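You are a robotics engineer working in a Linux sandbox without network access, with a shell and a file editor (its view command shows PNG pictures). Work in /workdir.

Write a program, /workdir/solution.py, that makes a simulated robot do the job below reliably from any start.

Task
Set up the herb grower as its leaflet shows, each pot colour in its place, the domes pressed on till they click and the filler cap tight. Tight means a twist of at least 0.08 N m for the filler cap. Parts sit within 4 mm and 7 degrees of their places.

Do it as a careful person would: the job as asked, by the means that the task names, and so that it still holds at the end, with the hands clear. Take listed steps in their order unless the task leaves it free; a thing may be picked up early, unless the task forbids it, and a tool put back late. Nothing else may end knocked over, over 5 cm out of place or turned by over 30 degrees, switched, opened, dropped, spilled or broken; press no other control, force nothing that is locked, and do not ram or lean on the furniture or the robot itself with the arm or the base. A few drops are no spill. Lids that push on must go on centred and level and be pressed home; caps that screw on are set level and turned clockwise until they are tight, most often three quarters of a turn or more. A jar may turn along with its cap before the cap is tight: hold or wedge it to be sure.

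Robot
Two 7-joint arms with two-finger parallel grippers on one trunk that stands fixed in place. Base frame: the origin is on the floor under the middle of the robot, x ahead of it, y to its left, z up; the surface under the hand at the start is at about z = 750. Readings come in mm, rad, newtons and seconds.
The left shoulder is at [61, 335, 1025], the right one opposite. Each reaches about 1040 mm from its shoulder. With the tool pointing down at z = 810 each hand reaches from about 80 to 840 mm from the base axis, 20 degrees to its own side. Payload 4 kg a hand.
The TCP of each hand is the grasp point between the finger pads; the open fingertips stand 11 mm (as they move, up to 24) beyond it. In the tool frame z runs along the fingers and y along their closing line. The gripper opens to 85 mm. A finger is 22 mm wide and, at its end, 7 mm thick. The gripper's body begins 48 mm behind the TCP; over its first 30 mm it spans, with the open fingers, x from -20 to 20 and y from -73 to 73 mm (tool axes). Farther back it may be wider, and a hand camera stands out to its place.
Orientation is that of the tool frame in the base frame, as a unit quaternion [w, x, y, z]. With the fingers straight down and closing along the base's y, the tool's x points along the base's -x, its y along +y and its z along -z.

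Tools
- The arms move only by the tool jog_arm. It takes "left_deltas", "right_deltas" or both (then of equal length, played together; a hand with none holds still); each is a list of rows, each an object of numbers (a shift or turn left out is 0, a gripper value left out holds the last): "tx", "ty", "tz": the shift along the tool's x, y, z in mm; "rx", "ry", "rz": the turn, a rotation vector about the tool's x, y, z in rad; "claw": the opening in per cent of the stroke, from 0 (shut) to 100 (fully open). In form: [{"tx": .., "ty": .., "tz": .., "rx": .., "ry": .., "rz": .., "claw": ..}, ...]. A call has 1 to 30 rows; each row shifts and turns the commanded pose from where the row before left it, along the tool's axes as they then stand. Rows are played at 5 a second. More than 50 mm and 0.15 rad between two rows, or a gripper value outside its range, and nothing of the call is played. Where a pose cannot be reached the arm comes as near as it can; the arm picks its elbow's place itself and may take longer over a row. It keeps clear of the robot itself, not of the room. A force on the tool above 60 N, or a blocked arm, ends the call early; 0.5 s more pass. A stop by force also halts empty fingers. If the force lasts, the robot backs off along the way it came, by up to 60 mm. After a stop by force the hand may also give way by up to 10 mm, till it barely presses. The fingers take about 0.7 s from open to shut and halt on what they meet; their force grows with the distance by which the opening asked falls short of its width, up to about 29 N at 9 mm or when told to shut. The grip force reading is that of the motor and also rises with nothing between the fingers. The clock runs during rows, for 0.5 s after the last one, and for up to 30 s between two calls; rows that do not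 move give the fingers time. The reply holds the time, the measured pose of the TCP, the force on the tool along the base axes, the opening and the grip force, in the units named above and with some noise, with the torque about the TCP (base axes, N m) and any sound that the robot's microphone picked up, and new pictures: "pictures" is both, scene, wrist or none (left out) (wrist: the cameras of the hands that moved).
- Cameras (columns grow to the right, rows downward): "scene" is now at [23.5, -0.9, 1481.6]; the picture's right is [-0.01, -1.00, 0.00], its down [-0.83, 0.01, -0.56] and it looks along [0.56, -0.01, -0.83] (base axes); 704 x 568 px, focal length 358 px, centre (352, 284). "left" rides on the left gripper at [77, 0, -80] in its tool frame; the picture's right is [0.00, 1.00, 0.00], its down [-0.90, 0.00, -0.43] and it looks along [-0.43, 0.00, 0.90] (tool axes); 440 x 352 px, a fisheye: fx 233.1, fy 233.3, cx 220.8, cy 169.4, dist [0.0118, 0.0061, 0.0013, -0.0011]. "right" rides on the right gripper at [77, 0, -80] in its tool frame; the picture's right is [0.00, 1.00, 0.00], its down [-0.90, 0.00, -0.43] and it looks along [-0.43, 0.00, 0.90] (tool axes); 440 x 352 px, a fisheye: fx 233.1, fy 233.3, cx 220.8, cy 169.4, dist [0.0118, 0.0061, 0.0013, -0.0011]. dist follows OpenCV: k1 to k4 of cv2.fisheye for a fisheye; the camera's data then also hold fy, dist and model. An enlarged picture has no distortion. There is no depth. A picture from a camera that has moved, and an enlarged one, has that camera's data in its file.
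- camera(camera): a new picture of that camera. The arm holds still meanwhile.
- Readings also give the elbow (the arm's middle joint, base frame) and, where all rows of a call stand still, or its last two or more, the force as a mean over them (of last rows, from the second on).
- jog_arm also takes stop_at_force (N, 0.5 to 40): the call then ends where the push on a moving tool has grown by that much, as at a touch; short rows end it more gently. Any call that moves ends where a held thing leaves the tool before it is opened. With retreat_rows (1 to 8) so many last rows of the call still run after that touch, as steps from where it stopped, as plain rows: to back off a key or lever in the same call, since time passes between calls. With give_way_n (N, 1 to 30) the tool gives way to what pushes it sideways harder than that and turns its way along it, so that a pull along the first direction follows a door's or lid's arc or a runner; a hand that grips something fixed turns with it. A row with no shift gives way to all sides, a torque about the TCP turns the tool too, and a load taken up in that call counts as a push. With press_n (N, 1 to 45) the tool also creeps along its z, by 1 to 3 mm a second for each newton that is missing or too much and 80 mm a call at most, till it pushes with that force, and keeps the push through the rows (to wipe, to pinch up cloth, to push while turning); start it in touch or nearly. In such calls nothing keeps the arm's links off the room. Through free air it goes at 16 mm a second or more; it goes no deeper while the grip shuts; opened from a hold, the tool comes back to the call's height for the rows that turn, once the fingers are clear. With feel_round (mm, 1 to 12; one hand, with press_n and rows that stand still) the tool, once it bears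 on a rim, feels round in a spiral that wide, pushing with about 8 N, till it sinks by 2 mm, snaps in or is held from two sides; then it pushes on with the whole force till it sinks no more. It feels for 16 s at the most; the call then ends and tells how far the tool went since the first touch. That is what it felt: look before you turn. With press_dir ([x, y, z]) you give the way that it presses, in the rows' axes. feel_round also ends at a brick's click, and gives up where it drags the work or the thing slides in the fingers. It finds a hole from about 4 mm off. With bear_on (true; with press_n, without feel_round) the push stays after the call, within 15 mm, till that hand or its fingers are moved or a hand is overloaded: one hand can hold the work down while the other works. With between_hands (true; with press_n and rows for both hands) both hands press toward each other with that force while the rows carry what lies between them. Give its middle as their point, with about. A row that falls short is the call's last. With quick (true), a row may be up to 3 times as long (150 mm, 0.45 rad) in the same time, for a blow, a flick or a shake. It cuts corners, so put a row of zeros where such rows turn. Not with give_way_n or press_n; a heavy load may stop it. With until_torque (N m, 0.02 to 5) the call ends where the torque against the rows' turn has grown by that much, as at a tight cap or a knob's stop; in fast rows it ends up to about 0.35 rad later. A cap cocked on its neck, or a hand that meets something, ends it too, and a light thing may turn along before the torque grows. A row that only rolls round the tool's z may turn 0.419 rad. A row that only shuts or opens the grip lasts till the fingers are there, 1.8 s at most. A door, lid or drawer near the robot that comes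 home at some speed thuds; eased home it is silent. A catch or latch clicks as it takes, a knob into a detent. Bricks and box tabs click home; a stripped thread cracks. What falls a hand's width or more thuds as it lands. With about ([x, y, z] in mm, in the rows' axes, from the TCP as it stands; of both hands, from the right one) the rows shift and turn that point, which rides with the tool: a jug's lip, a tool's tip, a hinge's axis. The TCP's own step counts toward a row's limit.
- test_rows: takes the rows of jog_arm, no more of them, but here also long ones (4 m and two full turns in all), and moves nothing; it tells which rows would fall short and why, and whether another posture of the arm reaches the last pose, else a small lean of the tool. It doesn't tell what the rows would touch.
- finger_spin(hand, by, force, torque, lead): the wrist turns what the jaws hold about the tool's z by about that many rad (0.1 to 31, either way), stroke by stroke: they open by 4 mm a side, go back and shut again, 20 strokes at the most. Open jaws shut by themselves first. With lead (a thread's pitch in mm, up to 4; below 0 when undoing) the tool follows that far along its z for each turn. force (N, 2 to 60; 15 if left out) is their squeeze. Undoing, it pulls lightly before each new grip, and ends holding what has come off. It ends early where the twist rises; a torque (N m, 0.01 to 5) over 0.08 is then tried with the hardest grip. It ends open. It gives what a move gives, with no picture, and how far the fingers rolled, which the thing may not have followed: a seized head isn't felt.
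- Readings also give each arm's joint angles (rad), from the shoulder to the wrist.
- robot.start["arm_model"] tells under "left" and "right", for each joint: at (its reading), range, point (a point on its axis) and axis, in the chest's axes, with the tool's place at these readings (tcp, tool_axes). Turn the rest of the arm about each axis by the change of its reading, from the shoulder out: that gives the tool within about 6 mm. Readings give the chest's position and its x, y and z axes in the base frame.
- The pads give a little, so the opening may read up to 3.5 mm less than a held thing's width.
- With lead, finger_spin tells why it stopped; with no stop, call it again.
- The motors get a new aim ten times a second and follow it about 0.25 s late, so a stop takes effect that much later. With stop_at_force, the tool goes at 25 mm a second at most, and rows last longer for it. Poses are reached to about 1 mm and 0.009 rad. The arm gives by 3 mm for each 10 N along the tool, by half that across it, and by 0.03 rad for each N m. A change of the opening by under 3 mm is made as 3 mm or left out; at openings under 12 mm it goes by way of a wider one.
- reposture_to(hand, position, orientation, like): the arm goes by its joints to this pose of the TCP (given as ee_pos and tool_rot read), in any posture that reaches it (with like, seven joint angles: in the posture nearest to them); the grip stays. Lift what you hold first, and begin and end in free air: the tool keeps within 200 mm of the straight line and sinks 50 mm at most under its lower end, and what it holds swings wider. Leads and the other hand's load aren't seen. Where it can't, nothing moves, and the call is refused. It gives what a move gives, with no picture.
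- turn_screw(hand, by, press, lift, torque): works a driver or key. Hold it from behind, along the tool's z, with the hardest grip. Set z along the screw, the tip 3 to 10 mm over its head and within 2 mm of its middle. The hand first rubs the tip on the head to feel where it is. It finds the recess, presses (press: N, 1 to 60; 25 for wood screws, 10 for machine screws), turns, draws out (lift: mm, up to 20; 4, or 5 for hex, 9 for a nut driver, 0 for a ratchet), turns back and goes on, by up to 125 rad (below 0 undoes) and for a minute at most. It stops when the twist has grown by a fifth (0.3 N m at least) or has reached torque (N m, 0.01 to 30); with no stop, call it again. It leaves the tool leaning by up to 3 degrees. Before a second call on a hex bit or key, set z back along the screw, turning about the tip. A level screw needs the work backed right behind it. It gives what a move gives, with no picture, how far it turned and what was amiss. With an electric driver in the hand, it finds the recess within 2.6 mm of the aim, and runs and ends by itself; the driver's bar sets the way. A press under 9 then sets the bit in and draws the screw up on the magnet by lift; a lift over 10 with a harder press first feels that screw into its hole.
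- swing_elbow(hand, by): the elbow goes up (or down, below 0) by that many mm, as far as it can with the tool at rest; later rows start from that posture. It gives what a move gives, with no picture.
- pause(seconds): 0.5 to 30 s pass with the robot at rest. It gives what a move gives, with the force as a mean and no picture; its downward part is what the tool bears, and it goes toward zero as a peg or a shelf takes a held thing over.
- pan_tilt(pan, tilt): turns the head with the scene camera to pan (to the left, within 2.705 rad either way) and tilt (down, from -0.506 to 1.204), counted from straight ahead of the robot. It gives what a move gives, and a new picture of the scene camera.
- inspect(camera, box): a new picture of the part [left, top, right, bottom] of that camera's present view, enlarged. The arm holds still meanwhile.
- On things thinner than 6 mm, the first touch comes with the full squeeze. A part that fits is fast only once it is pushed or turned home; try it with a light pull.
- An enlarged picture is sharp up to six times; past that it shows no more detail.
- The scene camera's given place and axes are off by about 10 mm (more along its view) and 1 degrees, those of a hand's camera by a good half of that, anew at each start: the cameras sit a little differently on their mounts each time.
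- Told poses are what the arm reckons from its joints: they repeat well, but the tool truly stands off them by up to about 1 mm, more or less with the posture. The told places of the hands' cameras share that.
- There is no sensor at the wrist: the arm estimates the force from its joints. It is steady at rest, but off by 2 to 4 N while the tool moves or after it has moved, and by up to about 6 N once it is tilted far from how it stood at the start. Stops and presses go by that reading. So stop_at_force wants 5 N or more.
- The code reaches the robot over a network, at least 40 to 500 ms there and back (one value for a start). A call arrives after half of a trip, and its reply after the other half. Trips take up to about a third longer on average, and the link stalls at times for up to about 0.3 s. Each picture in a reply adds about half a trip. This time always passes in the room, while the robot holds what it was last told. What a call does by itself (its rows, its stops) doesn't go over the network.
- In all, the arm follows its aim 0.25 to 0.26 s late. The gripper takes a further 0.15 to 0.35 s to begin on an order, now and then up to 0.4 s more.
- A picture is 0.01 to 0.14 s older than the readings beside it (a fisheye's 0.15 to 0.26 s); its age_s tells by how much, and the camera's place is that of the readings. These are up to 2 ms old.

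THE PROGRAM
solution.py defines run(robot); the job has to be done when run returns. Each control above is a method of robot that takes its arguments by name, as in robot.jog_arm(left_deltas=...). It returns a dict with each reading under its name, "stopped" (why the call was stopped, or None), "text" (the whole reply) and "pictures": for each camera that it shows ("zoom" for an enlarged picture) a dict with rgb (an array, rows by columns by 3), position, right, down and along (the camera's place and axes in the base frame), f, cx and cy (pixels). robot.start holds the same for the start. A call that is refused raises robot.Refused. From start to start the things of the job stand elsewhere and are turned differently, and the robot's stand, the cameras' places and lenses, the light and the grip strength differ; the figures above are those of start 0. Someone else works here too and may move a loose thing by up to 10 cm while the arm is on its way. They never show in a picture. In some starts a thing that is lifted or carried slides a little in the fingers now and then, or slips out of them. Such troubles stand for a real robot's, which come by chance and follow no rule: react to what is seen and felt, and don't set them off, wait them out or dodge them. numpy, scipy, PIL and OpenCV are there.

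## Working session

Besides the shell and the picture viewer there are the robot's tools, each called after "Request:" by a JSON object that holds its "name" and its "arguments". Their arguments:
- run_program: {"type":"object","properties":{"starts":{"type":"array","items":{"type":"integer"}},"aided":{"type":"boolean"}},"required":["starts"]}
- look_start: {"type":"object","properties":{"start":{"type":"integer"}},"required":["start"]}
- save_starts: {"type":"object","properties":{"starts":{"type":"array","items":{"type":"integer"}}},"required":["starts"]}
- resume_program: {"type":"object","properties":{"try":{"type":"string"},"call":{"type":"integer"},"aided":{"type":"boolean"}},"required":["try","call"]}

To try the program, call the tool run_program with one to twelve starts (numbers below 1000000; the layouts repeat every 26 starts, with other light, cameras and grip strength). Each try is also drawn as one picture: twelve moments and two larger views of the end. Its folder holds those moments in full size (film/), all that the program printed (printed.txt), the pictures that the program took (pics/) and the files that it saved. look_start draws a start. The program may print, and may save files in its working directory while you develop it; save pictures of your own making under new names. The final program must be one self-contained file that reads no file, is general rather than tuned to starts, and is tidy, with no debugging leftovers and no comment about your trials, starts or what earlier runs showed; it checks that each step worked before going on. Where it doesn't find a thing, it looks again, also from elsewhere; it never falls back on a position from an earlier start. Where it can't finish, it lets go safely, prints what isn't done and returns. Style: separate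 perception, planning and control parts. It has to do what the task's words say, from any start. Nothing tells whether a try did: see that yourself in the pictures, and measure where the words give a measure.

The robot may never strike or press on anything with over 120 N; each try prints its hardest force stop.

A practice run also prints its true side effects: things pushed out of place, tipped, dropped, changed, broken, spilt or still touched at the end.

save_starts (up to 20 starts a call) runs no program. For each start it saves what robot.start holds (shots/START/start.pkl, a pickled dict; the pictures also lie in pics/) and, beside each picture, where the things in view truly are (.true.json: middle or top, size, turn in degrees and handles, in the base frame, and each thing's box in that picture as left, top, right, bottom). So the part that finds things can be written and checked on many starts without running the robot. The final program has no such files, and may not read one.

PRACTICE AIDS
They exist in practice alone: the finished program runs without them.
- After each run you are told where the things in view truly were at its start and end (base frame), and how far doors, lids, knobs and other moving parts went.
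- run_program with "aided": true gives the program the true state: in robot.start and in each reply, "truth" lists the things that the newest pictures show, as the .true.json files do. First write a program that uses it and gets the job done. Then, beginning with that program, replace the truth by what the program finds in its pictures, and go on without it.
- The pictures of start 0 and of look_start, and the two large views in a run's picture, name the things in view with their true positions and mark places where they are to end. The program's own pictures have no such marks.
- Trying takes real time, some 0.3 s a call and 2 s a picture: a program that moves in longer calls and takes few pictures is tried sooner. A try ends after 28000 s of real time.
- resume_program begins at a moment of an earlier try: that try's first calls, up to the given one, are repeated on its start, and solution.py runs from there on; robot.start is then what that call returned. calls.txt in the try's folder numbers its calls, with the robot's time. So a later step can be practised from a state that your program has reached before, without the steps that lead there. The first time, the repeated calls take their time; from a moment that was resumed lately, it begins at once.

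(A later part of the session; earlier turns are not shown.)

Request:
{"name": "run_program", "arguments": {"starts": [142,143,144,145,146,147,148,149,150,151,152,153]}}

```text
start 142: the program ran to its end; ended at 936 s after 510 calls; force stops 0; side effects: none; picture: runs/036_start142/film.png
truly, at the start (base frame, mm): pot deck middle [547.0, 248.0, 765.0], turned -83.0 degrees; green net pot middle [850.0, 290.0, 776.0], turned 41.0 degrees; seedling plug middle [414.0, -112.0, 777.0], turned -137.0 degrees; purple net pot middle [789.0, 429.0, 776.0], turned -24.0 degrees; seedling plug middle [705.0, 9.0, 777.0], turned -118.0 degrees; yellow net pot middle [720.0, 92.0, 776.0], turned 20.0 degrees; seedling plug middle [670.0, -472.0, 777.0], turned 26.0 degrees; yellow net pot middle [711.0, 271.0, 776.0], turned -42.0 degrees; seedling plug middle [326.0, -192.0, 777.0], turned 46.0 degrees; green net pot middle [742.0, 179.0, 776.0], turned -84.0 degrees; seedling plug middle [593.0, -377.0, 777.0], turned 39.0 degrees; level float middle [426.0, -280.0, 790.0], turned 63.0 degrees; lamp pole middle [521.0, 425.0, 756.0], turned -84.0 degrees; grow lamp middle [732.0, -331.0, 766.0], turned 180.0 degrees; grow dome middle [628.0, -216.0, 768.0], turned 143.0 degrees; grow dome middle [774.0, -449.0, 768.0], turned -107.0 degrees
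truly, at the end (base frame, mm): pot deck middle [565.0, -40.0, 827.0], turned -90.0 degrees; green net pot middle [532.0, -79.0, 810.0], turned -44.0 degrees; seedling plug middle [599.0, -39.0, 815.0], turned -142.0 degrees; purple net pot middle [600.0, -39.0, 810.0], turned -45.0 degrees; seedling plug middle [599.0, 35.0, 815.0], turned -122.0 degrees; yellow net pot middle [600.0, -114.0, 810.0], turned 11.0 degrees; seedling plug middle [532.0, -78.0, 815.0], turned 81.0 degrees; yellow net pot middle [534.0, 1.0, 810.0], turned -72.0 degrees; seedling plug middle [534.0, 2.0, 815.0], turned 67.0 degrees; green net pot middle [600.0, 36.0, 810.0], turned -99.0 degrees; seedling plug middle [600.0, -112.0, 815.0], turned 77.0 degrees; level float middle [521.0, 56.0, 815.0], turned 87.0 degrees; lamp pole middle [649.0, -40.0, 875.0], turned 90.0 degrees; grow lamp middle [596.0, -40.0, 956.0], turned -90.0 degrees; grow dome middle [600.0, -39.0, 847.0], turned 112.0 degrees; grow dome middle [534.0, 1.0, 847.0], turned -30.0 degrees
The pot deck is in place.
The green pot is in place.
The purple pot is in place.
The yellow pot is in place.
The yellow pot is in place.
The green pot is in place.
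The plug is in place.
The plug is in place.
The plug is in place.
The plug is in place.
The plug is in place.
The dome is in place.
The dome is in place.
The dome is in place.
The dome is in place.
The dome is in place.
The filler cap is in place.
The level float is in place.
The lamp pole is in place.
The lamp is in place.
The herb grower is set up.

start 143: the program ran to its end; ended at 971 s after 548 calls; force stops 0; side effects: none; picture: runs/036_start143/film.png
truly, at the start (base frame, mm): pot deck middle [601.0, 288.0, 765.0], turned -92.0 degrees; green net pot middle [849.0, 433.0, 776.0], turned -30.0 degrees; seedling plug middle [499.0, -147.0, 761.0], turned 1.0 degrees; purple net pot middle [745.0, 283.0, 776.0], turned 112.0 degrees; seedling plug middle [335.0, -73.0, 777.0], turned -135.0 degrees; yellow net pot middle [391.0, 98.0, 776.0], turned 40.0 degrees; seedling plug middle [732.0, -79.0, 777.0], turned -109.0 degrees; yellow net pot middle [441.0, 204.0, 776.0], turned 20.0 degrees; seedling plug middle [814.0, -450.0, 777.0], turned -156.0 degrees; green net pot middle [733.0, 188.0, 776.0], turned 30.0 degrees; seedling plug middle [604.0, -210.0, 777.0], turned -166.0 degrees; level float middle [706.0, -453.0, 790.0], turned -167.0 degrees; lamp pole middle [443.0, 470.0, 756.0], turned -94.0 degrees; grow lamp middle [706.0, -254.0, 766.0], turned -91.0 degrees; grow dome middle [716.0, 103.0, 768.0], turned -31.0 degrees; grow dome middle [406.0, -29.0, 768.0], turned -31.0 degrees
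truly, at the end (base frame, mm): pot deck middle [565.0, 10.0, 827.0], turned -90.0 degrees; green net pot middle [532.0, -29.0, 810.0], turned -122.0 degrees; seedling plug middle [599.0, -64.0, 815.0], turned 36.0 degrees; purple net pot middle [599.0, 11.0, 810.0], turned 98.0 degrees; seedling plug middle [534.0, 51.0, 815.0], turned -139.0 degrees; yellow net pot middle [599.0, -64.0, 810.0], turned 9.0 degrees; seedling plug middle [598.0, 85.0, 815.0], turned -93.0 degrees; yellow net pot middle [534.0, 51.0, 810.0], turned 6.0 degrees; seedling plug middle [533.0, -29.0, 815.0], turned -98.0 degrees; green net pot middle [599.0, 85.0, 810.0], turned -7.0 degrees; seedling plug middle [599.0, 10.0, 815.0], turned -144.0 degrees; level float middle [522.0, 107.0, 815.0], turned -92.0 degrees; lamp pole middle [649.0, 10.0, 875.0], turned 90.0 degrees; grow lamp middle [597.0, 10.0, 956.0], turned -90.0 degrees; grow dome middle [599.0, 85.0, 847.0], turned -92.0 degrees; grow dome middle [599.0, 11.0, 847.0], turned -46.0 degrees
The pot deck is in place.
The green pot is in place.
The fingers missed the purple pot.
The purple pot is in place.
The yellow pot is in place.
The yellow pot is in place.
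The green pot is in place.
The plug is in place.
The plug is in place.
The plug is in place.
The plug is in place.
The plug is in place.
The dome is in place.
The dome is in place.
The dome is in place.
The dome is in place.
The dome is in place.
The filler cap is in place.
The level float is in place.
The lamp pole is in place.
The lamp is in place.
The herb grower is set up.

start 144: the program ran to its end; ended at 1159 s after 576 calls; force stops 0; side effects: none; picture: runs/036_start144/film.png
truly, at the start (base frame, mm): pot deck middle [512.0, 296.0, 765.0], turned -81.0 degrees; green net pot middle [634.0, 527.0, 776.0], turned 166.0 degrees; seedling plug middle [420.0, 5.0, 777.0], turned 142.0 degrees; purple net pot middle [781.0, 309.0, 776.0], turned -5.0 degrees; seedling plug middle [717.0, -389.0, 777.0], turned 0.0 degrees; yellow net pot middle [722.0, 32.0, 776.0], turned 56.0 degrees; seedling plug middle [816.0, -247.0, 777.0], turned -33.0 degrees; yellow net pot middle [436.0, 551.0, 776.0], turned 24.0 degrees; seedling plug middle [834.0, -322.0, 777.0], turned -116.0 degrees; green net pot middle [681.0, 283.0, 776.0], turned 167.0 degrees; seedling plug middle [553.0, -430.0, 761.0], turned -93.0 degrees; level float middle [637.0, -463.0, 790.0], turned 166.0 degrees; lamp pole middle [560.0, 460.0, 756.0], turned -90.0 degrees; grow lamp middle [656.0, -243.0, 766.0], turned 77.0 degrees; grow dome middle [701.0, -88.0, 768.0], turned 148.0 degrees; grow dome middle [427.0, -74.0, 768.0], turned -130.0 degrees
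truly, at the end (base frame, mm): pot deck middle [564.0, 11.0, 827.0], turned -90.0 degrees; green net pot middle [532.0, -28.0, 810.0], turned 75.0 degrees; seedling plug middle [596.0, 86.0, 815.0], turned 164.0 degrees; purple net pot middle [598.0, 11.0, 810.0], turned -40.0 degrees; seedling plug middle [599.0, -61.0, 815.0], turned 31.0 degrees; yellow net pot middle [599.0, -63.0, 810.0], turned 15.0 degrees; seedling plug middle [599.0, 11.0, 815.0], turned 25.0 degrees; yellow net pot middle [531.0, 51.0, 810.0], turned -74.0 degrees; seedling plug middle [531.0, 53.0, 815.0], turned -38.0 degrees; green net pot middle [598.0, 87.0, 810.0], turned 160.0 degrees; seedling plug middle [532.0, -28.0, 815.0], turned -177.0 degrees; level float middle [521.0, 107.0, 815.0], turned -134.0 degrees; lamp pole middle [648.0, 10.0, 875.0], turned 90.0 degrees; grow lamp middle [595.0, 10.0, 956.0], turned -90.0 degrees; grow dome middle [598.0, 87.0, 847.0], turned 149.0 degrees; grow dome middle [598.0, 11.0, 847.0], turned -132.0 degrees
The pot deck is in place.
The green pot is in place.
The purple pot is in place.
The yellow pot is in place.
The yellow pot is in place.
The green pot is in place.
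The plug is in place.
The plug is in place.
The plug is in place.
The plug is in place.
The plug is in place.
The dome is in place.
The dome is in place.
The dome is in place.
The dome is in place.
The dome is in place.
The filler cap is in place.
The level float is in place.
The lamp pole is in place.
The lamp is in place.
The herb grower is set up.

start 145: the program ran to its end; ended at 985 s after 544 calls; force stops 0; side effects: none; picture: runs/036_start145/film.png
truly, at the start (base frame, mm): pot deck middle [487.0, 362.0, 765.0], turned -25.0 degrees; green net pot middle [867.0, 365.0, 776.0], turned -145.0 degrees; seedling plug middle [388.0, -10.0, 777.0], turned 2.0 degrees; purple net pot middle [716.0, 494.0, 776.0], turned 113.0 degrees; seedling plug middle [426.0, 61.0, 777.0], turned -179.0 degrees; yellow net pot middle [720.0, 79.0, 776.0], turned -105.0 degrees; seedling plug middle [580.0, -197.0, 777.0], turned -77.0 degrees; yellow net pot middle [553.0, 568.0, 776.0], turned 103.0 degrees; seedling plug middle [711.0, -71.0, 777.0], turned 60.0 degrees; green net pot middle [687.0, 277.0, 776.0], turned 101.0 degrees; seedling plug middle [547.0, -279.0, 777.0], turned 109.0 degrees; level float middle [597.0, -378.0, 790.0], turned 21.0 degrees; lamp pole middle [537.0, 510.0, 756.0], turned -92.0 degrees; grow lamp middle [685.0, -196.0, 766.0], turned -85.0 degrees; grow dome middle [578.0, -100.0, 768.0], turned -81.0 degrees; grow dome middle [823.0, -436.0, 768.0], turned -30.0 degrees
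truly, at the end (base frame, mm): pot deck middle [567.0, 61.0, 827.0], turned -92.0 degrees; green net pot middle [534.0, 23.0, 810.0], turned 121.0 degrees; seedling plug middle [538.0, 103.0, 815.0], turned 18.0 degrees; purple net pot middle [601.0, 60.0, 810.0], turned 79.0 degrees; seedling plug middle [606.0, 133.0, 815.0], turned -174.0 degrees; yellow net pot middle [599.0, -15.0, 810.0], turned -120.0 degrees; seedling plug middle [599.0, -15.0, 815.0], turned -58.0 degrees; yellow net pot middle [538.0, 103.0, 810.0], turned 40.0 degrees; seedling plug middle [602.0, 60.0, 815.0], turned 51.0 degrees; green net pot middle [605.0, 134.0, 810.0], turned 70.0 degrees; seedling plug middle [534.0, 23.0, 815.0], turned 134.0 degrees; level float middle [528.0, 159.0, 815.0], turned 79.0 degrees; lamp pole middle [651.0, 57.0, 875.0], turned 87.0 degrees; grow lamp middle [598.0, 59.0, 956.0], turned -93.0 degrees; grow dome middle [601.0, 60.0, 847.0], turned -115.0 degrees; grow dome middle [538.0, 103.0, 847.0], turned 43.0 degrees
The pot deck is in place.
The green pot is in place.
The purple pot is in place.
The yellow pot is in place.
The yellow pot is in place.
The green pot is in place.
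The plug is in place.
The plug is in place.
The plug is in place.
The plug is in place.
The plug is in place.
The dome is in place.
The dome is in place.
The dome is in place.
The dome is in place.
Starting this step anew: no grasp on a dome is free.
The dome is in place.
The filler cap is in place.
The level float is in place.
The lamp pole is in place.
The lamp is in place.
The herb grower is set up.

start 146: the program ran to its end; ended at 1020 s after 528 calls; force stops 0; side effects: none; picture: runs/036_start146/film.png
truly, at the start (base frame, mm): pot deck middle [594.0, 291.0, 765.0], turned 81.0 degrees; green net pot middle [842.0, 286.0, 776.0], turned -96.0 degrees; seedling plug middle [493.0, -169.0, 777.0], turned 65.0 degrees; purple net pot middle [923.0, 380.0, 776.0], turned 65.0 degrees; seedling plug middle [432.0, -480.0, 777.0], turned 45.0 degrees; yellow net pot middle [740.0, 173.0, 776.0], turned -175.0 degrees; seedling plug middle [451.0, -428.0, 777.0], turned -112.0 degrees; yellow net pot middle [811.0, 517.0, 776.0], turned 88.0 degrees; seedling plug middle [630.0, -303.0, 777.0], turned -139.0 degrees; green net pot middle [840.0, 393.0, 776.0], turned 137.0 degrees; seedling plug middle [623.0, -202.0, 777.0], turned 82.0 degrees; level float middle [688.0, -457.0, 790.0], turned 70.0 degrees; lamp pole middle [559.0, 497.0, 756.0], turned -85.0 degrees; grow lamp middle [732.0, -231.0, 766.0], turned -88.0 degrees; grow dome middle [437.0, 115.0, 768.0], turned -131.0 degrees; grow dome middle [749.0, 69.0, 768.0], turned 0.0 degrees
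truly, at the end (base frame, mm): pot deck middle [616.0, 11.0, 827.0], turned -92.0 degrees; green net pot middle [652.0, 85.0, 810.0], turned -129.0 degrees; seedling plug middle [650.0, 11.0, 815.0], turned 64.0 degrees; purple net pot middle [650.0, 10.0, 810.0], turned 67.0 degrees; seedling plug middle [582.0, -27.0, 815.0], turned 102.0 degrees; yellow net pot middle [648.0, -64.0, 810.0], turned 170.0 degrees; seedling plug middle [586.0, 53.0, 815.0], turned -49.0 degrees; yellow net pot middle [585.0, 52.0, 810.0], turned 13.0 degrees; seedling plug middle [648.0, -64.0, 815.0], turned -107.0 degrees; green net pot middle [582.0, -27.0, 810.0], turned 42.0 degrees; seedling plug middle [652.0, 86.0, 815.0], turned 102.0 degrees; level float middle [575.0, 108.0, 815.0], turned -141.0 degrees; lamp pole middle [700.0, 8.0, 875.0], turned 88.0 degrees; grow lamp middle [647.0, 9.0, 956.0], turned -92.0 degrees; grow dome middle [648.0, -64.0, 847.0], turned -153.0 degrees; grow dome middle [652.0, 85.0, 847.0], turned -1.0 degrees
The pot deck is in place.
The green pot is in place.
The purple pot is in place.
The yellow pot is in place.
The yellow pot is in place.
The green pot is in place.
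The plug is in place.
The plug is in place.
The plug is in place.
The plug is in place.
The plug is in place.
The dome is in place.
The dome is in place.
The dome is in place.
The dome is in place.
The dome is in place.
The filler cap is in place.
The level float is in place.
The lamp pole is in place.
The lamp is in place.
The herb grower is set up.

start 147: the program ran to its end; ended at 1089 s after 595 calls; force stops 0; side effects: none; picture: runs/036_start147/film.png
truly, at the start (base frame, mm): pot deck middle [470.0, 294.0, 765.0], turned 134.0 degrees; green net pot middle [921.0, 356.0, 776.0], turned 29.0 degrees; seedling plug middle [630.0, -390.0, 777.0], turned 99.0 degrees; purple net pot middle [598.0, 526.0, 776.0], turned 161.0 degrees; seedling plug middle [564.0, -353.0, 761.0], turned 172.0 degrees; yellow net pot middle [739.0, 440.0, 776.0], turned -137.0 degrees; seedling plug middle [428.0, -413.0, 777.0], turned -94.0 degrees; yellow net pot middle [694.0, 284.0, 776.0], turned 169.0 degrees; seedling plug middle [691.0, -383.0, 777.0], turned -167.0 degrees; green net pot middle [728.0, 9.0, 776.0], turned 119.0 degrees; seedling plug middle [449.0, -502.0, 777.0], turned -122.0 degrees; level float middle [577.0, -455.0, 790.0], turned 86.0 degrees; lamp pole middle [530.0, 465.0, 756.0], turned -86.0 degrees; grow lamp middle [694.0, -255.0, 766.0], turned -90.0 degrees; grow dome middle [411.0, -35.0, 768.0], turned 99.0 degrees; grow dome middle [848.0, -310.0, 768.0], turned -28.0 degrees
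truly, at the end (base frame, mm): pot deck middle [565.0, 10.0, 827.0], turned -90.0 degrees; green net pot middle [533.0, -29.0, 810.0], turned -67.0 degrees; seedling plug middle [598.0, 11.0, 815.0], turned 121.0 degrees; purple net pot middle [598.0, 11.0, 810.0], turned 70.0 degrees; seedling plug middle [598.0, 84.0, 815.0], turned -62.0 degrees; yellow net pot middle [533.0, 50.0, 810.0], turned 162.0 degrees; seedling plug middle [532.0, 49.0, 815.0], turned -30.0 degrees; yellow net pot middle [598.0, -65.0, 810.0], turned 135.0 degrees; seedling plug middle [598.0, -65.0, 815.0], turned -142.0 degrees; green net pot middle [599.0, 85.0, 810.0], turned 107.0 degrees; seedling plug middle [534.0, -29.0, 815.0], turned -159.0 degrees; level float middle [521.0, 106.0, 815.0], turned 131.0 degrees; lamp pole middle [649.0, 10.0, 875.0], turned 90.0 degrees; grow lamp middle [596.0, 10.0, 956.0], turned -90.0 degrees; grow dome middle [599.0, 85.0, 847.0], turned 121.0 degrees; grow dome middle [533.0, -29.0, 847.0], turned 12.0 degrees
The pot deck is in place.
The green pot is in place.
The purple pot is in place.
The yellow pot is in place.
The yellow pot is in place.
The green pot is in place.
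The plug is in place.
The plug is in place.
The plug is in place.
The plug is in place.
The plug is in place.
The dome is in place.
The dome is in place.
The dome is in place.
The dome is in place.
The dome is in place.
The filler cap is in place.
The level float is in place.
The lamp pole is not where it was.
The lamp pole is in place.
The lamp is in place.
The herb grower is set up.

start 148: the program ran to its end; ended at 946 s after 503 calls; force stops 0; side effects: none; picture: runs/036_start148/film.png
truly, at the start (base frame, mm): pot deck middle [536.0, 294.0, 765.0], turned 16.0 degrees; green net pot middle [728.0, 351.0, 776.0], turned -126.0 degrees; seedling plug middle [406.0, 99.0, 777.0], turned -23.0 degrees; purple net pot middle [489.0, 493.0, 776.0], turned 96.0 degrees; seedling plug middle [345.0, -238.0, 777.0], turned 82.0 degrees; yellow net pot middle [710.0, 19.0, 776.0], turned 129.0 degrees; seedling plug middle [382.0, -317.0, 777.0], turned -94.0 degrees; yellow net pot middle [618.0, 535.0, 776.0], turned 32.0 degrees; seedling plug middle [443.0, -442.0, 777.0], turned 161.0 degrees; green net pot middle [734.0, 170.0, 776.0], turned 60.0 degrees; seedling plug middle [464.0, -491.0, 777.0], turned -107.0 degrees; level float middle [585.0, -450.0, 790.0], turned 171.0 degrees; lamp pole middle [639.0, 470.0, 756.0], turned -86.0 degrees; grow lamp middle [708.0, -269.0, 766.0], turned -91.0 degrees; grow dome middle [589.0, -159.0, 768.0], turned 141.0 degrees; grow dome middle [731.0, -121.0, 768.0], turned 122.0 degrees
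truly, at the end (base frame, mm): pot deck middle [564.0, 11.0, 827.0], turned -90.0 degrees; green net pot middle [532.0, -29.0, 810.0], turned 173.0 degrees; seedling plug middle [600.0, 86.0, 815.0], turned -10.0 degrees; purple net pot middle [598.0, 12.0, 810.0], turned 47.0 degrees; seedling plug middle [598.0, 12.0, 815.0], turned 75.0 degrees; yellow net pot middle [598.0, -64.0, 810.0], turned 129.0 degrees; seedling plug middle [598.0, -64.0, 815.0], turned -78.0 degrees; yellow net pot middle [532.0, 51.0, 810.0], turned -30.0 degrees; seedling plug middle [533.0, 51.0, 815.0], turned -117.0 degrees; green net pot middle [598.0, 86.0, 810.0], turned 45.0 degrees; seedling plug middle [532.0, -28.0, 815.0], turned -82.0 degrees; level float middle [520.0, 107.0, 815.0], turned -144.0 degrees; lamp pole middle [648.0, 10.0, 875.0], turned -90.0 degrees; grow lamp middle [596.0, 10.0, 956.0], turned -90.0 degrees; grow dome middle [598.0, 86.0, 847.0], turned 130.0 degrees; grow dome middle [598.0, 12.0, 847.0], turned 151.0 degrees
The pot deck is in place.
The green pot is in place.
The purple pot is in place.
The yellow pot is in place.
The yellow pot is in place.
The green pot is in place.
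The plug is in place.
The plug is in place.
The plug is in place.
The plug is in place.
The plug is in place.
The dome is in place.
The dome is in place.
The dome is in place.
The dome is in place.
The dome is in place.
The filler cap is in place.
The level float is in place.
The lamp pole is in place.
The lamp is in place.
The herb grower is set up.

start 149: the program ran to its end; ended at 1090 s after 583 calls; force stops 0; side effects: none; picture: runs/036_start149/film.png
truly, at the start (base frame, mm): pot deck middle [487.0, 267.0, 765.0], turned 169.0 degrees; green net pot middle [770.0, 258.0, 776.0], turned 20.0 degrees; seedling plug middle [431.0, 90.0, 777.0], turned 139.0 degrees; purple net pot middle [685.0, 270.0, 776.0], turned -77.0 degrees; seedling plug middle [651.0, -247.0, 777.0], turned 81.0 degrees; yellow net pot middle [898.0, 236.0, 776.0], turned -136.0 degrees; seedling plug middle [480.0, -169.0, 777.0], turned -71.0 degrees; yellow net pot middle [773.0, 423.0, 776.0], turned 150.0 degrees; seedling plug middle [887.0, -375.0, 777.0], turned -40.0 degrees; green net pot middle [737.0, 167.0, 776.0], turned -20.0 degrees; seedling plug middle [629.0, -496.0, 777.0], turned 112.0 degrees; level float middle [482.0, -556.0, 790.0], turned 119.0 degrees; lamp pole middle [536.0, 431.0, 756.0], turned -84.0 degrees; grow lamp middle [751.0, -295.0, 766.0], turned -87.0 degrees; grow dome middle [352.0, -158.0, 768.0], turned -125.0 degrees; grow dome middle [361.0, -303.0, 768.0], turned 104.0 degrees
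truly, at the end (base frame, mm): pot deck middle [614.0, -42.0, 827.0], turned -90.0 degrees; green net pot middle [583.0, -82.0, 810.0], turned -41.0 degrees; seedling plug middle [647.0, 32.0, 815.0], turned 152.0 degrees; purple net pot middle [649.0, -41.0, 810.0], turned -92.0 degrees; seedling plug middle [649.0, -41.0, 815.0], turned 95.0 degrees; yellow net pot middle [649.0, -116.0, 810.0], turned 179.0 degrees; seedling plug middle [649.0, -116.0, 815.0], turned -72.0 degrees; yellow net pot middle [583.0, -2.0, 810.0], turned 90.0 degrees; seedling plug middle [582.0, -1.0, 815.0], turned 38.0 degrees; green net pot middle [648.0, 33.0, 810.0], turned -34.0 degrees; seedling plug middle [582.0, -80.0, 815.0], turned 162.0 degrees; level float middle [570.0, 54.0, 815.0], turned 179.0 degrees; lamp pole middle [698.0, -42.0, 875.0], turned 90.0 degrees; grow lamp middle [646.0, -42.0, 956.0], turned -90.0 degrees; grow dome middle [649.0, -41.0, 847.0], turned 131.0 degrees; grow dome middle [583.0, -2.0, 847.0], turned 131.0 degrees
The pot deck is in place.
The green pot is in place.
The purple pot is in place.
The yellow pot is in place.
The yellow pot is in place.
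The green pot is in place.
The plug is in place.
The plug is in place.
The plug is in place.
The plug is in place.
The plug is in place.
The dome is in place.
The dome is in place.
The dome is in place.
The dome is in place.
The dome is in place.
The filler cap is in place.
The level float is in place.
The lamp pole is in place.
The lamp is in place.
The herb grower is set up.

start 150: the program ran to its end; ended at 1264 s after 729 calls; force stops 0; side effects: none; picture: runs/036_start150/film.png
truly, at the start (base frame, mm): pot deck middle [566.0, 233.0, 765.0], turned 157.0 degrees; green net pot middle [662.0, 398.0, 776.0], turned 2.0 degrees; seedling plug middle [610.0, -439.0, 777.0], turned 85.0 degrees; purple net pot middle [540.0, 460.0, 776.0], turned -108.0 degrees; seedling plug middle [396.0, -325.0, 777.0], turned -150.0 degrees; yellow net pot middle [805.0, 253.0, 776.0], turned 61.0 degrees; seedling plug middle [559.0, -436.0, 777.0], turned -160.0 degrees; yellow net pot middle [875.0, 349.0, 776.0], turned -5.0 degrees; seedling plug middle [525.0, -519.0, 761.0], turned 25.0 degrees; green net pot middle [706.0, -7.0, 776.0], turned 62.0 degrees; seedling plug middle [511.0, -181.0, 779.0], turned -60.0 degrees; level float middle [693.0, -502.0, 790.0], turned 89.0 degrees; lamp pole middle [522.0, 398.0, 756.0], turned -92.0 degrees; grow lamp middle [694.0, -305.0, 766.0], turned -90.0 degrees; grow dome middle [301.0, -402.0, 768.0], turned 63.0 degrees; grow dome middle [442.0, 64.0, 768.0], turned -34.0 degrees
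truly, at the end (base frame, mm): pot deck middle [566.0, -40.0, 827.0], turned -90.0 degrees; green net pot middle [534.0, -81.0, 810.0], turned -60.0 degrees; seedling plug middle [602.0, -118.0, 815.0], turned 105.0 degrees; purple net pot middle [601.0, -41.0, 810.0], turned -135.0 degrees; seedling plug middle [602.0, 36.0, 815.0], turned -120.0 degrees; yellow net pot middle [601.0, -117.0, 810.0], turned 15.0 degrees; seedling plug middle [601.0, -41.0, 815.0], turned -116.0 degrees; yellow net pot middle [534.0, -1.0, 810.0], turned -97.0 degrees; seedling plug middle [533.0, 1.0, 815.0], turned -72.0 degrees; green net pot middle [601.0, 36.0, 810.0], turned 75.0 degrees; seedling plug middle [533.0, -81.0, 815.0], turned -56.0 degrees; level float middle [693.0, -502.0, 790.0], turned 89.0 degrees; lamp pole middle [522.0, 398.0, 756.0], turned -92.0 degrees; grow lamp middle [694.0, -305.0, 766.0], turned -90.0 degrees; grow dome middle [232.0, -367.0, 768.0], turned 65.0 degrees; grow dome middle [601.0, 36.0, 847.0], turned -33.0 degrees
The pot deck is in place.
The green pot is in place.
The purple pot is in place.
The yellow pot is in place.
The yellow pot is in place.
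The green pot is in place.
The plug is in place.
The plug is in place.
The plug is in place.
The plug is in place.
The plug is in place.
The dome is in place.
The dome is in place.
The dome is in place.
The dome is in place.
The fingers missed the dome.
Starting this step anew: no grasp on a dome is free.
Starting this step anew: no grasp on a dome is free.
Starting this step anew: no grasp on a dome is free.
Giving up: no grasp on a dome is free.
Not in place: dome, filler cap, level float, lamp pole, lamp.

start 151: the program ran to its end; ended at 1226 s after 674 calls; force stops 0; side effects: none; picture: runs/036_start151/film.png
truly, at the start (base frame, mm): pot deck middle [541.0, 286.0, 765.0], turned 31.0 degrees; green net pot middle [481.0, 495.0, 776.0], turned -82.0 degrees; seedling plug middle [613.0, -227.0, 777.0], turned -149.0 degrees; purple net pot middle [688.0, 536.0, 776.0], turned 31.0 degrees; seedling plug middle [612.0, -305.0, 777.0], turned -119.0 degrees; yellow net pot middle [946.0, 339.0, 776.0], turned 67.0 degrees; seedling plug middle [698.0, -407.0, 777.0], turned 119.0 degrees; yellow net pot middle [769.0, 282.0, 776.0], turned -27.0 degrees; seedling plug middle [524.0, -163.0, 761.0], turned 11.0 degrees; green net pot middle [846.0, 319.0, 776.0], turned 105.0 degrees; seedling plug middle [659.0, -183.0, 777.0], turned 176.0 degrees; level float middle [488.0, -120.0, 790.0], turned 168.0 degrees; lamp pole middle [631.0, 449.0, 756.0], turned -92.0 degrees; grow lamp middle [811.0, -292.0, 766.0], turned -178.0 degrees; grow dome middle [778.0, -37.0, 768.0], turned -123.0 degrees; grow dome middle [451.0, 105.0, 768.0], turned -4.0 degrees
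truly, at the end (base frame, mm): pot deck middle [613.0, 9.0, 827.0], turned -91.0 degrees; green net pot middle [581.0, -30.0, 810.0], turned -145.0 degrees; seedling plug middle [649.0, 9.0, 815.0], turned -132.0 degrees; purple net pot middle [648.0, 8.0, 810.0], turned -16.0 degrees; seedling plug middle [647.0, -66.0, 815.0], turned -105.0 degrees; yellow net pot middle [582.0, 50.0, 810.0], turned -23.0 degrees; seedling plug middle [581.0, -29.0, 815.0], turned 157.0 degrees; yellow net pot middle [647.0, -66.0, 810.0], turned -86.0 degrees; seedling plug middle [583.0, 50.0, 815.0], turned -49.0 degrees; green net pot middle [647.0, 84.0, 810.0], turned 74.0 degrees; seedling plug middle [647.0, 85.0, 815.0], turned -172.0 degrees; level float middle [570.0, 105.0, 815.0], turned -161.0 degrees; lamp pole middle [697.0, 8.0, 875.0], turned 89.0 degrees; grow lamp middle [645.0, 9.0, 956.0], turned -91.0 degrees; grow dome middle [647.0, 84.0, 847.0], turned -110.0 degrees; grow dome middle [648.0, 8.0, 847.0], turned 44.0 degrees
The pot deck is in place.
The green pot is in place.
The purple pot is in place.
The yellow pot is in place.
The yellow pot is in place.
The green pot is in place.
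The plug is in place.
The plug is in place.
The plug is in place.
Looking again: the plug left the fingers.
The plug is in place.
The plug is in place.
The dome is in place.
The dome is not where it was.
The dome is in place.
The dome is in place.
The dome is in place.
The dome is in place.
The filler cap is in place.
Looking again: the level float left the fingers.
The level float is in place.
The lamp pole is in place.
The lamp is in place.
The herb grower is set up.

start 152: the program ran to its end; ended at 1022 s after 570 calls; force stops 0; side effects: none; picture: runs/036_start152/film.png
truly, at the start (base frame, mm): pot deck middle [437.0, 232.0, 765.0], turned -167.0 degrees; green net pot middle [666.0, 489.0, 776.0], turned 59.0 degrees; seedling plug middle [747.0, -73.0, 777.0], turned -128.0 degrees; purple net pot middle [616.0, 221.0, 776.0], turned 101.0 degrees; seedling plug middle [480.0, -7.0, 777.0], turned -164.0 degrees; yellow net pot middle [759.0, 213.0, 776.0], turned 134.0 degrees; seedling plug middle [483.0, -116.0, 777.0], turned 19.0 degrees; yellow net pot middle [473.0, 445.0, 776.0], turned -168.0 degrees; seedling plug middle [623.0, -400.0, 777.0], turned -88.0 degrees; green net pot middle [719.0, 346.0, 776.0], turned 143.0 degrees; seedling plug middle [370.0, -271.0, 777.0], turned -104.0 degrees; level float middle [382.0, -206.0, 790.0], turned 148.0 degrees; lamp pole middle [638.0, 416.0, 756.0], turned -93.0 degrees; grow lamp middle [788.0, -354.0, 766.0], turned 5.0 degrees; grow dome middle [634.0, -488.0, 768.0], turned -74.0 degrees; grow dome middle [764.0, -504.0, 768.0], turned -158.0 degrees
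truly, at the end (base frame, mm): pot deck middle [623.0, -42.0, 827.0], turned -96.0 degrees; green net pot middle [587.0, -77.0, 810.0], turned -23.0 degrees; seedling plug middle [665.0, 30.0, 815.0], turned -108.0 degrees; purple net pot middle [657.0, -44.0, 810.0], turned 98.0 degrees; seedling plug middle [658.0, -44.0, 815.0], turned 179.0 degrees; yellow net pot middle [648.0, -119.0, 810.0], turned 99.0 degrees; seedling plug middle [649.0, -117.0, 815.0], turned 19.0 degrees; yellow net pot middle [595.0, 3.0, 810.0], turned 129.0 degrees; seedling plug middle [587.0, -77.0, 815.0], turned -47.0 degrees; green net pot middle [665.0, 30.0, 810.0], turned 106.0 degrees; seedling plug middle [594.0, 4.0, 815.0], turned -74.0 degrees; level float middle [590.0, 58.0, 815.0], turned 172.0 degrees; lamp pole middle [706.0, -50.0, 875.0], turned 84.0 degrees; grow lamp middle [654.0, -44.0, 956.0], turned -96.0 degrees; grow dome middle [648.0, -119.0, 847.0], turned -52.0 degrees; grow dome middle [587.0, -77.0, 847.0], turned -104.0 degrees
The pot deck is in place.
The green pot is in place.
The purple pot is in place.
The yellow pot is in place.
The yellow pot is in place.
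The green pot is in place.
The plug is in place.
The plug is in place.
The plug is in place.
The plug is in place.
The plug is in place.
The dome is in place.
The dome is in place.
The dome is in place.
The dome is in place.
The dome is in place.
The filler cap is in place.
The level float is in place.
Looking again: the lamp pole left the fingers.
The lamp pole is in place.
The lamp is in place.
The herb grower is set up.

start 153: the program ran to its end; ended at 845 s after 502 calls; force stops 0; side effects: none; picture: runs/036_start153/film.png
truly, at the start (base frame, mm): pot deck middle [555.0, 295.0, 765.0], turned -90.0 degrees; green net pot middle [377.0, 151.0, 776.0], turned -147.0 degrees; seedling plug middle [731.0, -18.0, 777.0], turned -100.0 degrees; purple net pot middle [853.0, 289.0, 776.0], turned -82.0 degrees; seedling plug middle [569.0, -381.0, 777.0], turned 22.0 degrees; yellow net pot middle [706.0, 48.0, 776.0], turned 171.0 degrees; seedling plug middle [712.0, -121.0, 777.0], turned 120.0 degrees; yellow net pot middle [738.0, 210.0, 776.0], turned 13.0 degrees; seedling plug middle [381.0, -456.0, 777.0], turned -165.0 degrees; green net pot middle [658.0, 466.0, 776.0], turned 52.0 degrees; seedling plug middle [516.0, -288.0, 782.0], turned -167.0 degrees; level float middle [578.0, -430.0, 790.0], turned -165.0 degrees; lamp pole middle [514.0, 483.0, 756.0], turned -90.0 degrees; grow lamp middle [688.0, -276.0, 766.0], turned -91.0 degrees; grow dome middle [411.0, -231.0, 768.0], turned -44.0 degrees; grow dome middle [392.0, -51.0, 768.0], turned 14.0 degrees
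truly, at the end (base frame, mm): pot deck middle [573.0, 8.0, 827.0], turned -96.0 degrees; green net pot middle [613.0, 79.0, 810.0], turned -141.0 degrees; seedling plug middle [614.0, 79.0, 815.0], turned -135.0 degrees; purple net pot middle [606.0, 5.0, 810.0], turned -85.0 degrees; seedling plug middle [545.0, 52.0, 815.0], turned 38.0 degrees; yellow net pot middle [599.0, -70.0, 810.0], turned 149.0 degrees; seedling plug middle [607.0, 5.0, 815.0], turned 96.0 degrees; yellow net pot middle [544.0, 52.0, 810.0], turned -21.0 degrees; seedling plug middle [539.0, -28.0, 815.0], turned -123.0 degrees; green net pot middle [537.0, -29.0, 810.0], turned -14.0 degrees; seedling plug middle [600.0, -69.0, 815.0], turned -150.0 degrees; level float middle [539.0, 107.0, 815.0], turned -111.0 degrees; lamp pole middle [655.0, -1.0, 875.0], turned 84.0 degrees; grow lamp middle [604.0, 5.0, 956.0], turned -96.0 degrees; grow dome middle [606.0, 5.0, 847.0], turned -50.0 degrees; grow dome middle [613.0, 79.0, 847.0], turned 39.0 degrees
The pot deck is in place.
The green pot is in place.
The purple pot is in place.
The yellow pot is not where it was.
The yellow pot is in place.
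The yellow pot is in place.
The green pot is in place.
The plug is in place.
The plug is in place.
The plug is in place.
The plug is in place.
The plug is in place.
The dome is in place.
The dome is in place.
The dome is in place.
The dome is in place.
The dome is in place.
The filler cap is in place.
The level float is in place.
The lamp pole is in place.
The lamp is in place.
The herb grower is set up.
```

```bash
cd /workdir && ls runs/036_start150 | head -20 && ls runs/036_start150/pics | tail -40 && tail -120 runs/036_start150/calls.txt | cut -c1-200
```

```text
calls.txt
film
film.png
pics
printed.txt
solution.py
712_zoom.json
712_zoom.png
717_zoom.json
717_zoom.png
720_zoom.json
720_zoom.png
723_zoom.json
723_zoom.png
729_zoom.json
729_zoom.png
732_zoom.json
732_zoom.png
735_zoom.json
735_zoom.png
738_zoom.json
738_zoom.png
744_zoom.json
744_zoom.png
747_zoom.json
747_zoom.png
750_zoom.json
750_zoom.png
753_zoom.json
753_zoom.png
759_zoom.json
759_zoom.png
762_zoom.json
762_zoom.png
765_zoom.json
765_zoom.png
770_zoom.json
770_zoom.png
773_zoom.json
773_zoom.png
776_zoom.json
776_zoom.png
779_zoom.json
779_zoom.png
782_zoom.json
782_zoom.png
610 1039.9 s test_rows
611 1041.5 s jog_arm
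612 1041.5 s inspect
613 1041.7 s test_rows
614 1044.1 s jog_arm
615 1044.1 s inspect
616 1044.3 s test_rows
617 1046.6 s jog_arm
618 1046.7 s inspect
619 1046.8 s test_rows
620 1049.2 s jog_arm
621 1049.3 s inspect
622 1061.2 s test_rows
623 1063.8 s jog_arm
624 1063.9 s test_rows
625 1065.6 s jog_arm
626 1065.7 s inspect
627 1065.8 s test_rows
628 1068.2 s jog_arm
629 1068.3 s inspect
630 1068.5 s test_rows
631 1070.8 s jog_arm
632 1070.9 s inspect
633 1071.0 s test_rows
634 1073.5 s jog_arm
635 1073.5 s inspect
636 1084.3 s test_rows
637 1087.2 s jog_arm
638 1092.1 s reposture_to
639 1092.1 s test_rows
640 1093.9 s jog_arm
641 1094.0 s inspect
642 1094.1 s test_rows
643 1096.5 s jog_arm
644 1096.6 s inspect
645 1096.8 s test_rows
646 1099.1 s jog_arm
647 1099.2 s inspect
648 1099.3 s test_rows
649 1101.8 s jog_arm
650 1101.8 s inspect
651 1113.7 s test_rows
652 1117.3 s jog_arm
653 1117.4 s inspect
654 1117.5 s test_rows
655 1118.7 s jog_arm
656 1118.8 s inspect
657 1118.9 s test_rows
658 1120.1 s jog_arm
659 1120.2 s inspect
660 1124.7 s test_rows
661 1127.6 s jog_arm
662 1127.8 s test_rows
663 1131.3 s jog_arm
664 1131.4 s inspect
665 1131.6 s test_rows
666 1133.8 s jog_arm
667 1133.8 s inspect
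668 1134.1 s test_rows
669 1138.9 s jog_arm
670 1138.9 s inspect
671 1145.1 s test_rows
672 1148.9 s jog_arm
673 1149.0 s test_rows
674 1150.9 s jog_arm
675 1150.9 s inspect
676 1151.1 s test_rows
677 1154.9 s jog_arm
678 1155.0 s inspect
679 1155.1 s test_rows
680 1157.5 s jog_arm
681 1157.5 s inspect
682 1157.7 s test_rows
683 1160.1 s jog_arm
684 1160.1 s inspect
685 1172.5 s test_rows
686 1175.1 s jog_arm
687 1178.5 s reposture_to
688 1178.6 s test_rows
689 1180.2 s jog_arm
690 1180.2 s inspect
691 1180.4 s test_rows
692 1182.8 s jog_arm
693 1182.8 s inspect
694 1183.0 s test_rows
695 1185.4 s jog_arm
696 1185.6 s inspect
697 1185.8 s test_rows
698 1188.2 s jog_arm
699 1188.2 s inspect
700 1218.3 s test_rows
701 1220.9 s jog_arm
702 1221.0 s test_rows
703 1225.0 s jog_arm
704 1225.1 s inspect
705 1225.3 s test_rows
706 1226.4 s jog_arm
707 1226.5 s inspect
708 1226.7 s test_rows
709 1227.8 s jog_arm
710 1227.9 s inspect
711 1231.5 s test_rows
712 1235.5 s jog_arm
713 1235.6 s test_rows
714 1239.8 s jog_arm
715 1239.8 s inspect
716 1240.4 s test_rows
717 1243.2 s jog_arm
718 1243.2 s inspect
719 1244.0 s test_rows
720 1250.8 s jog_arm
721 1250.8 s inspect
722 1251.0 s test_rows
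723 1252.2 s jog_arm
724 1252.2 s inspect
725 1252.4 s test_rows
726 1257.0 s jog_arm
727 1257.0 s inspect
728 1261.3 s test_rows
729 1264.1 s jog_arm
```

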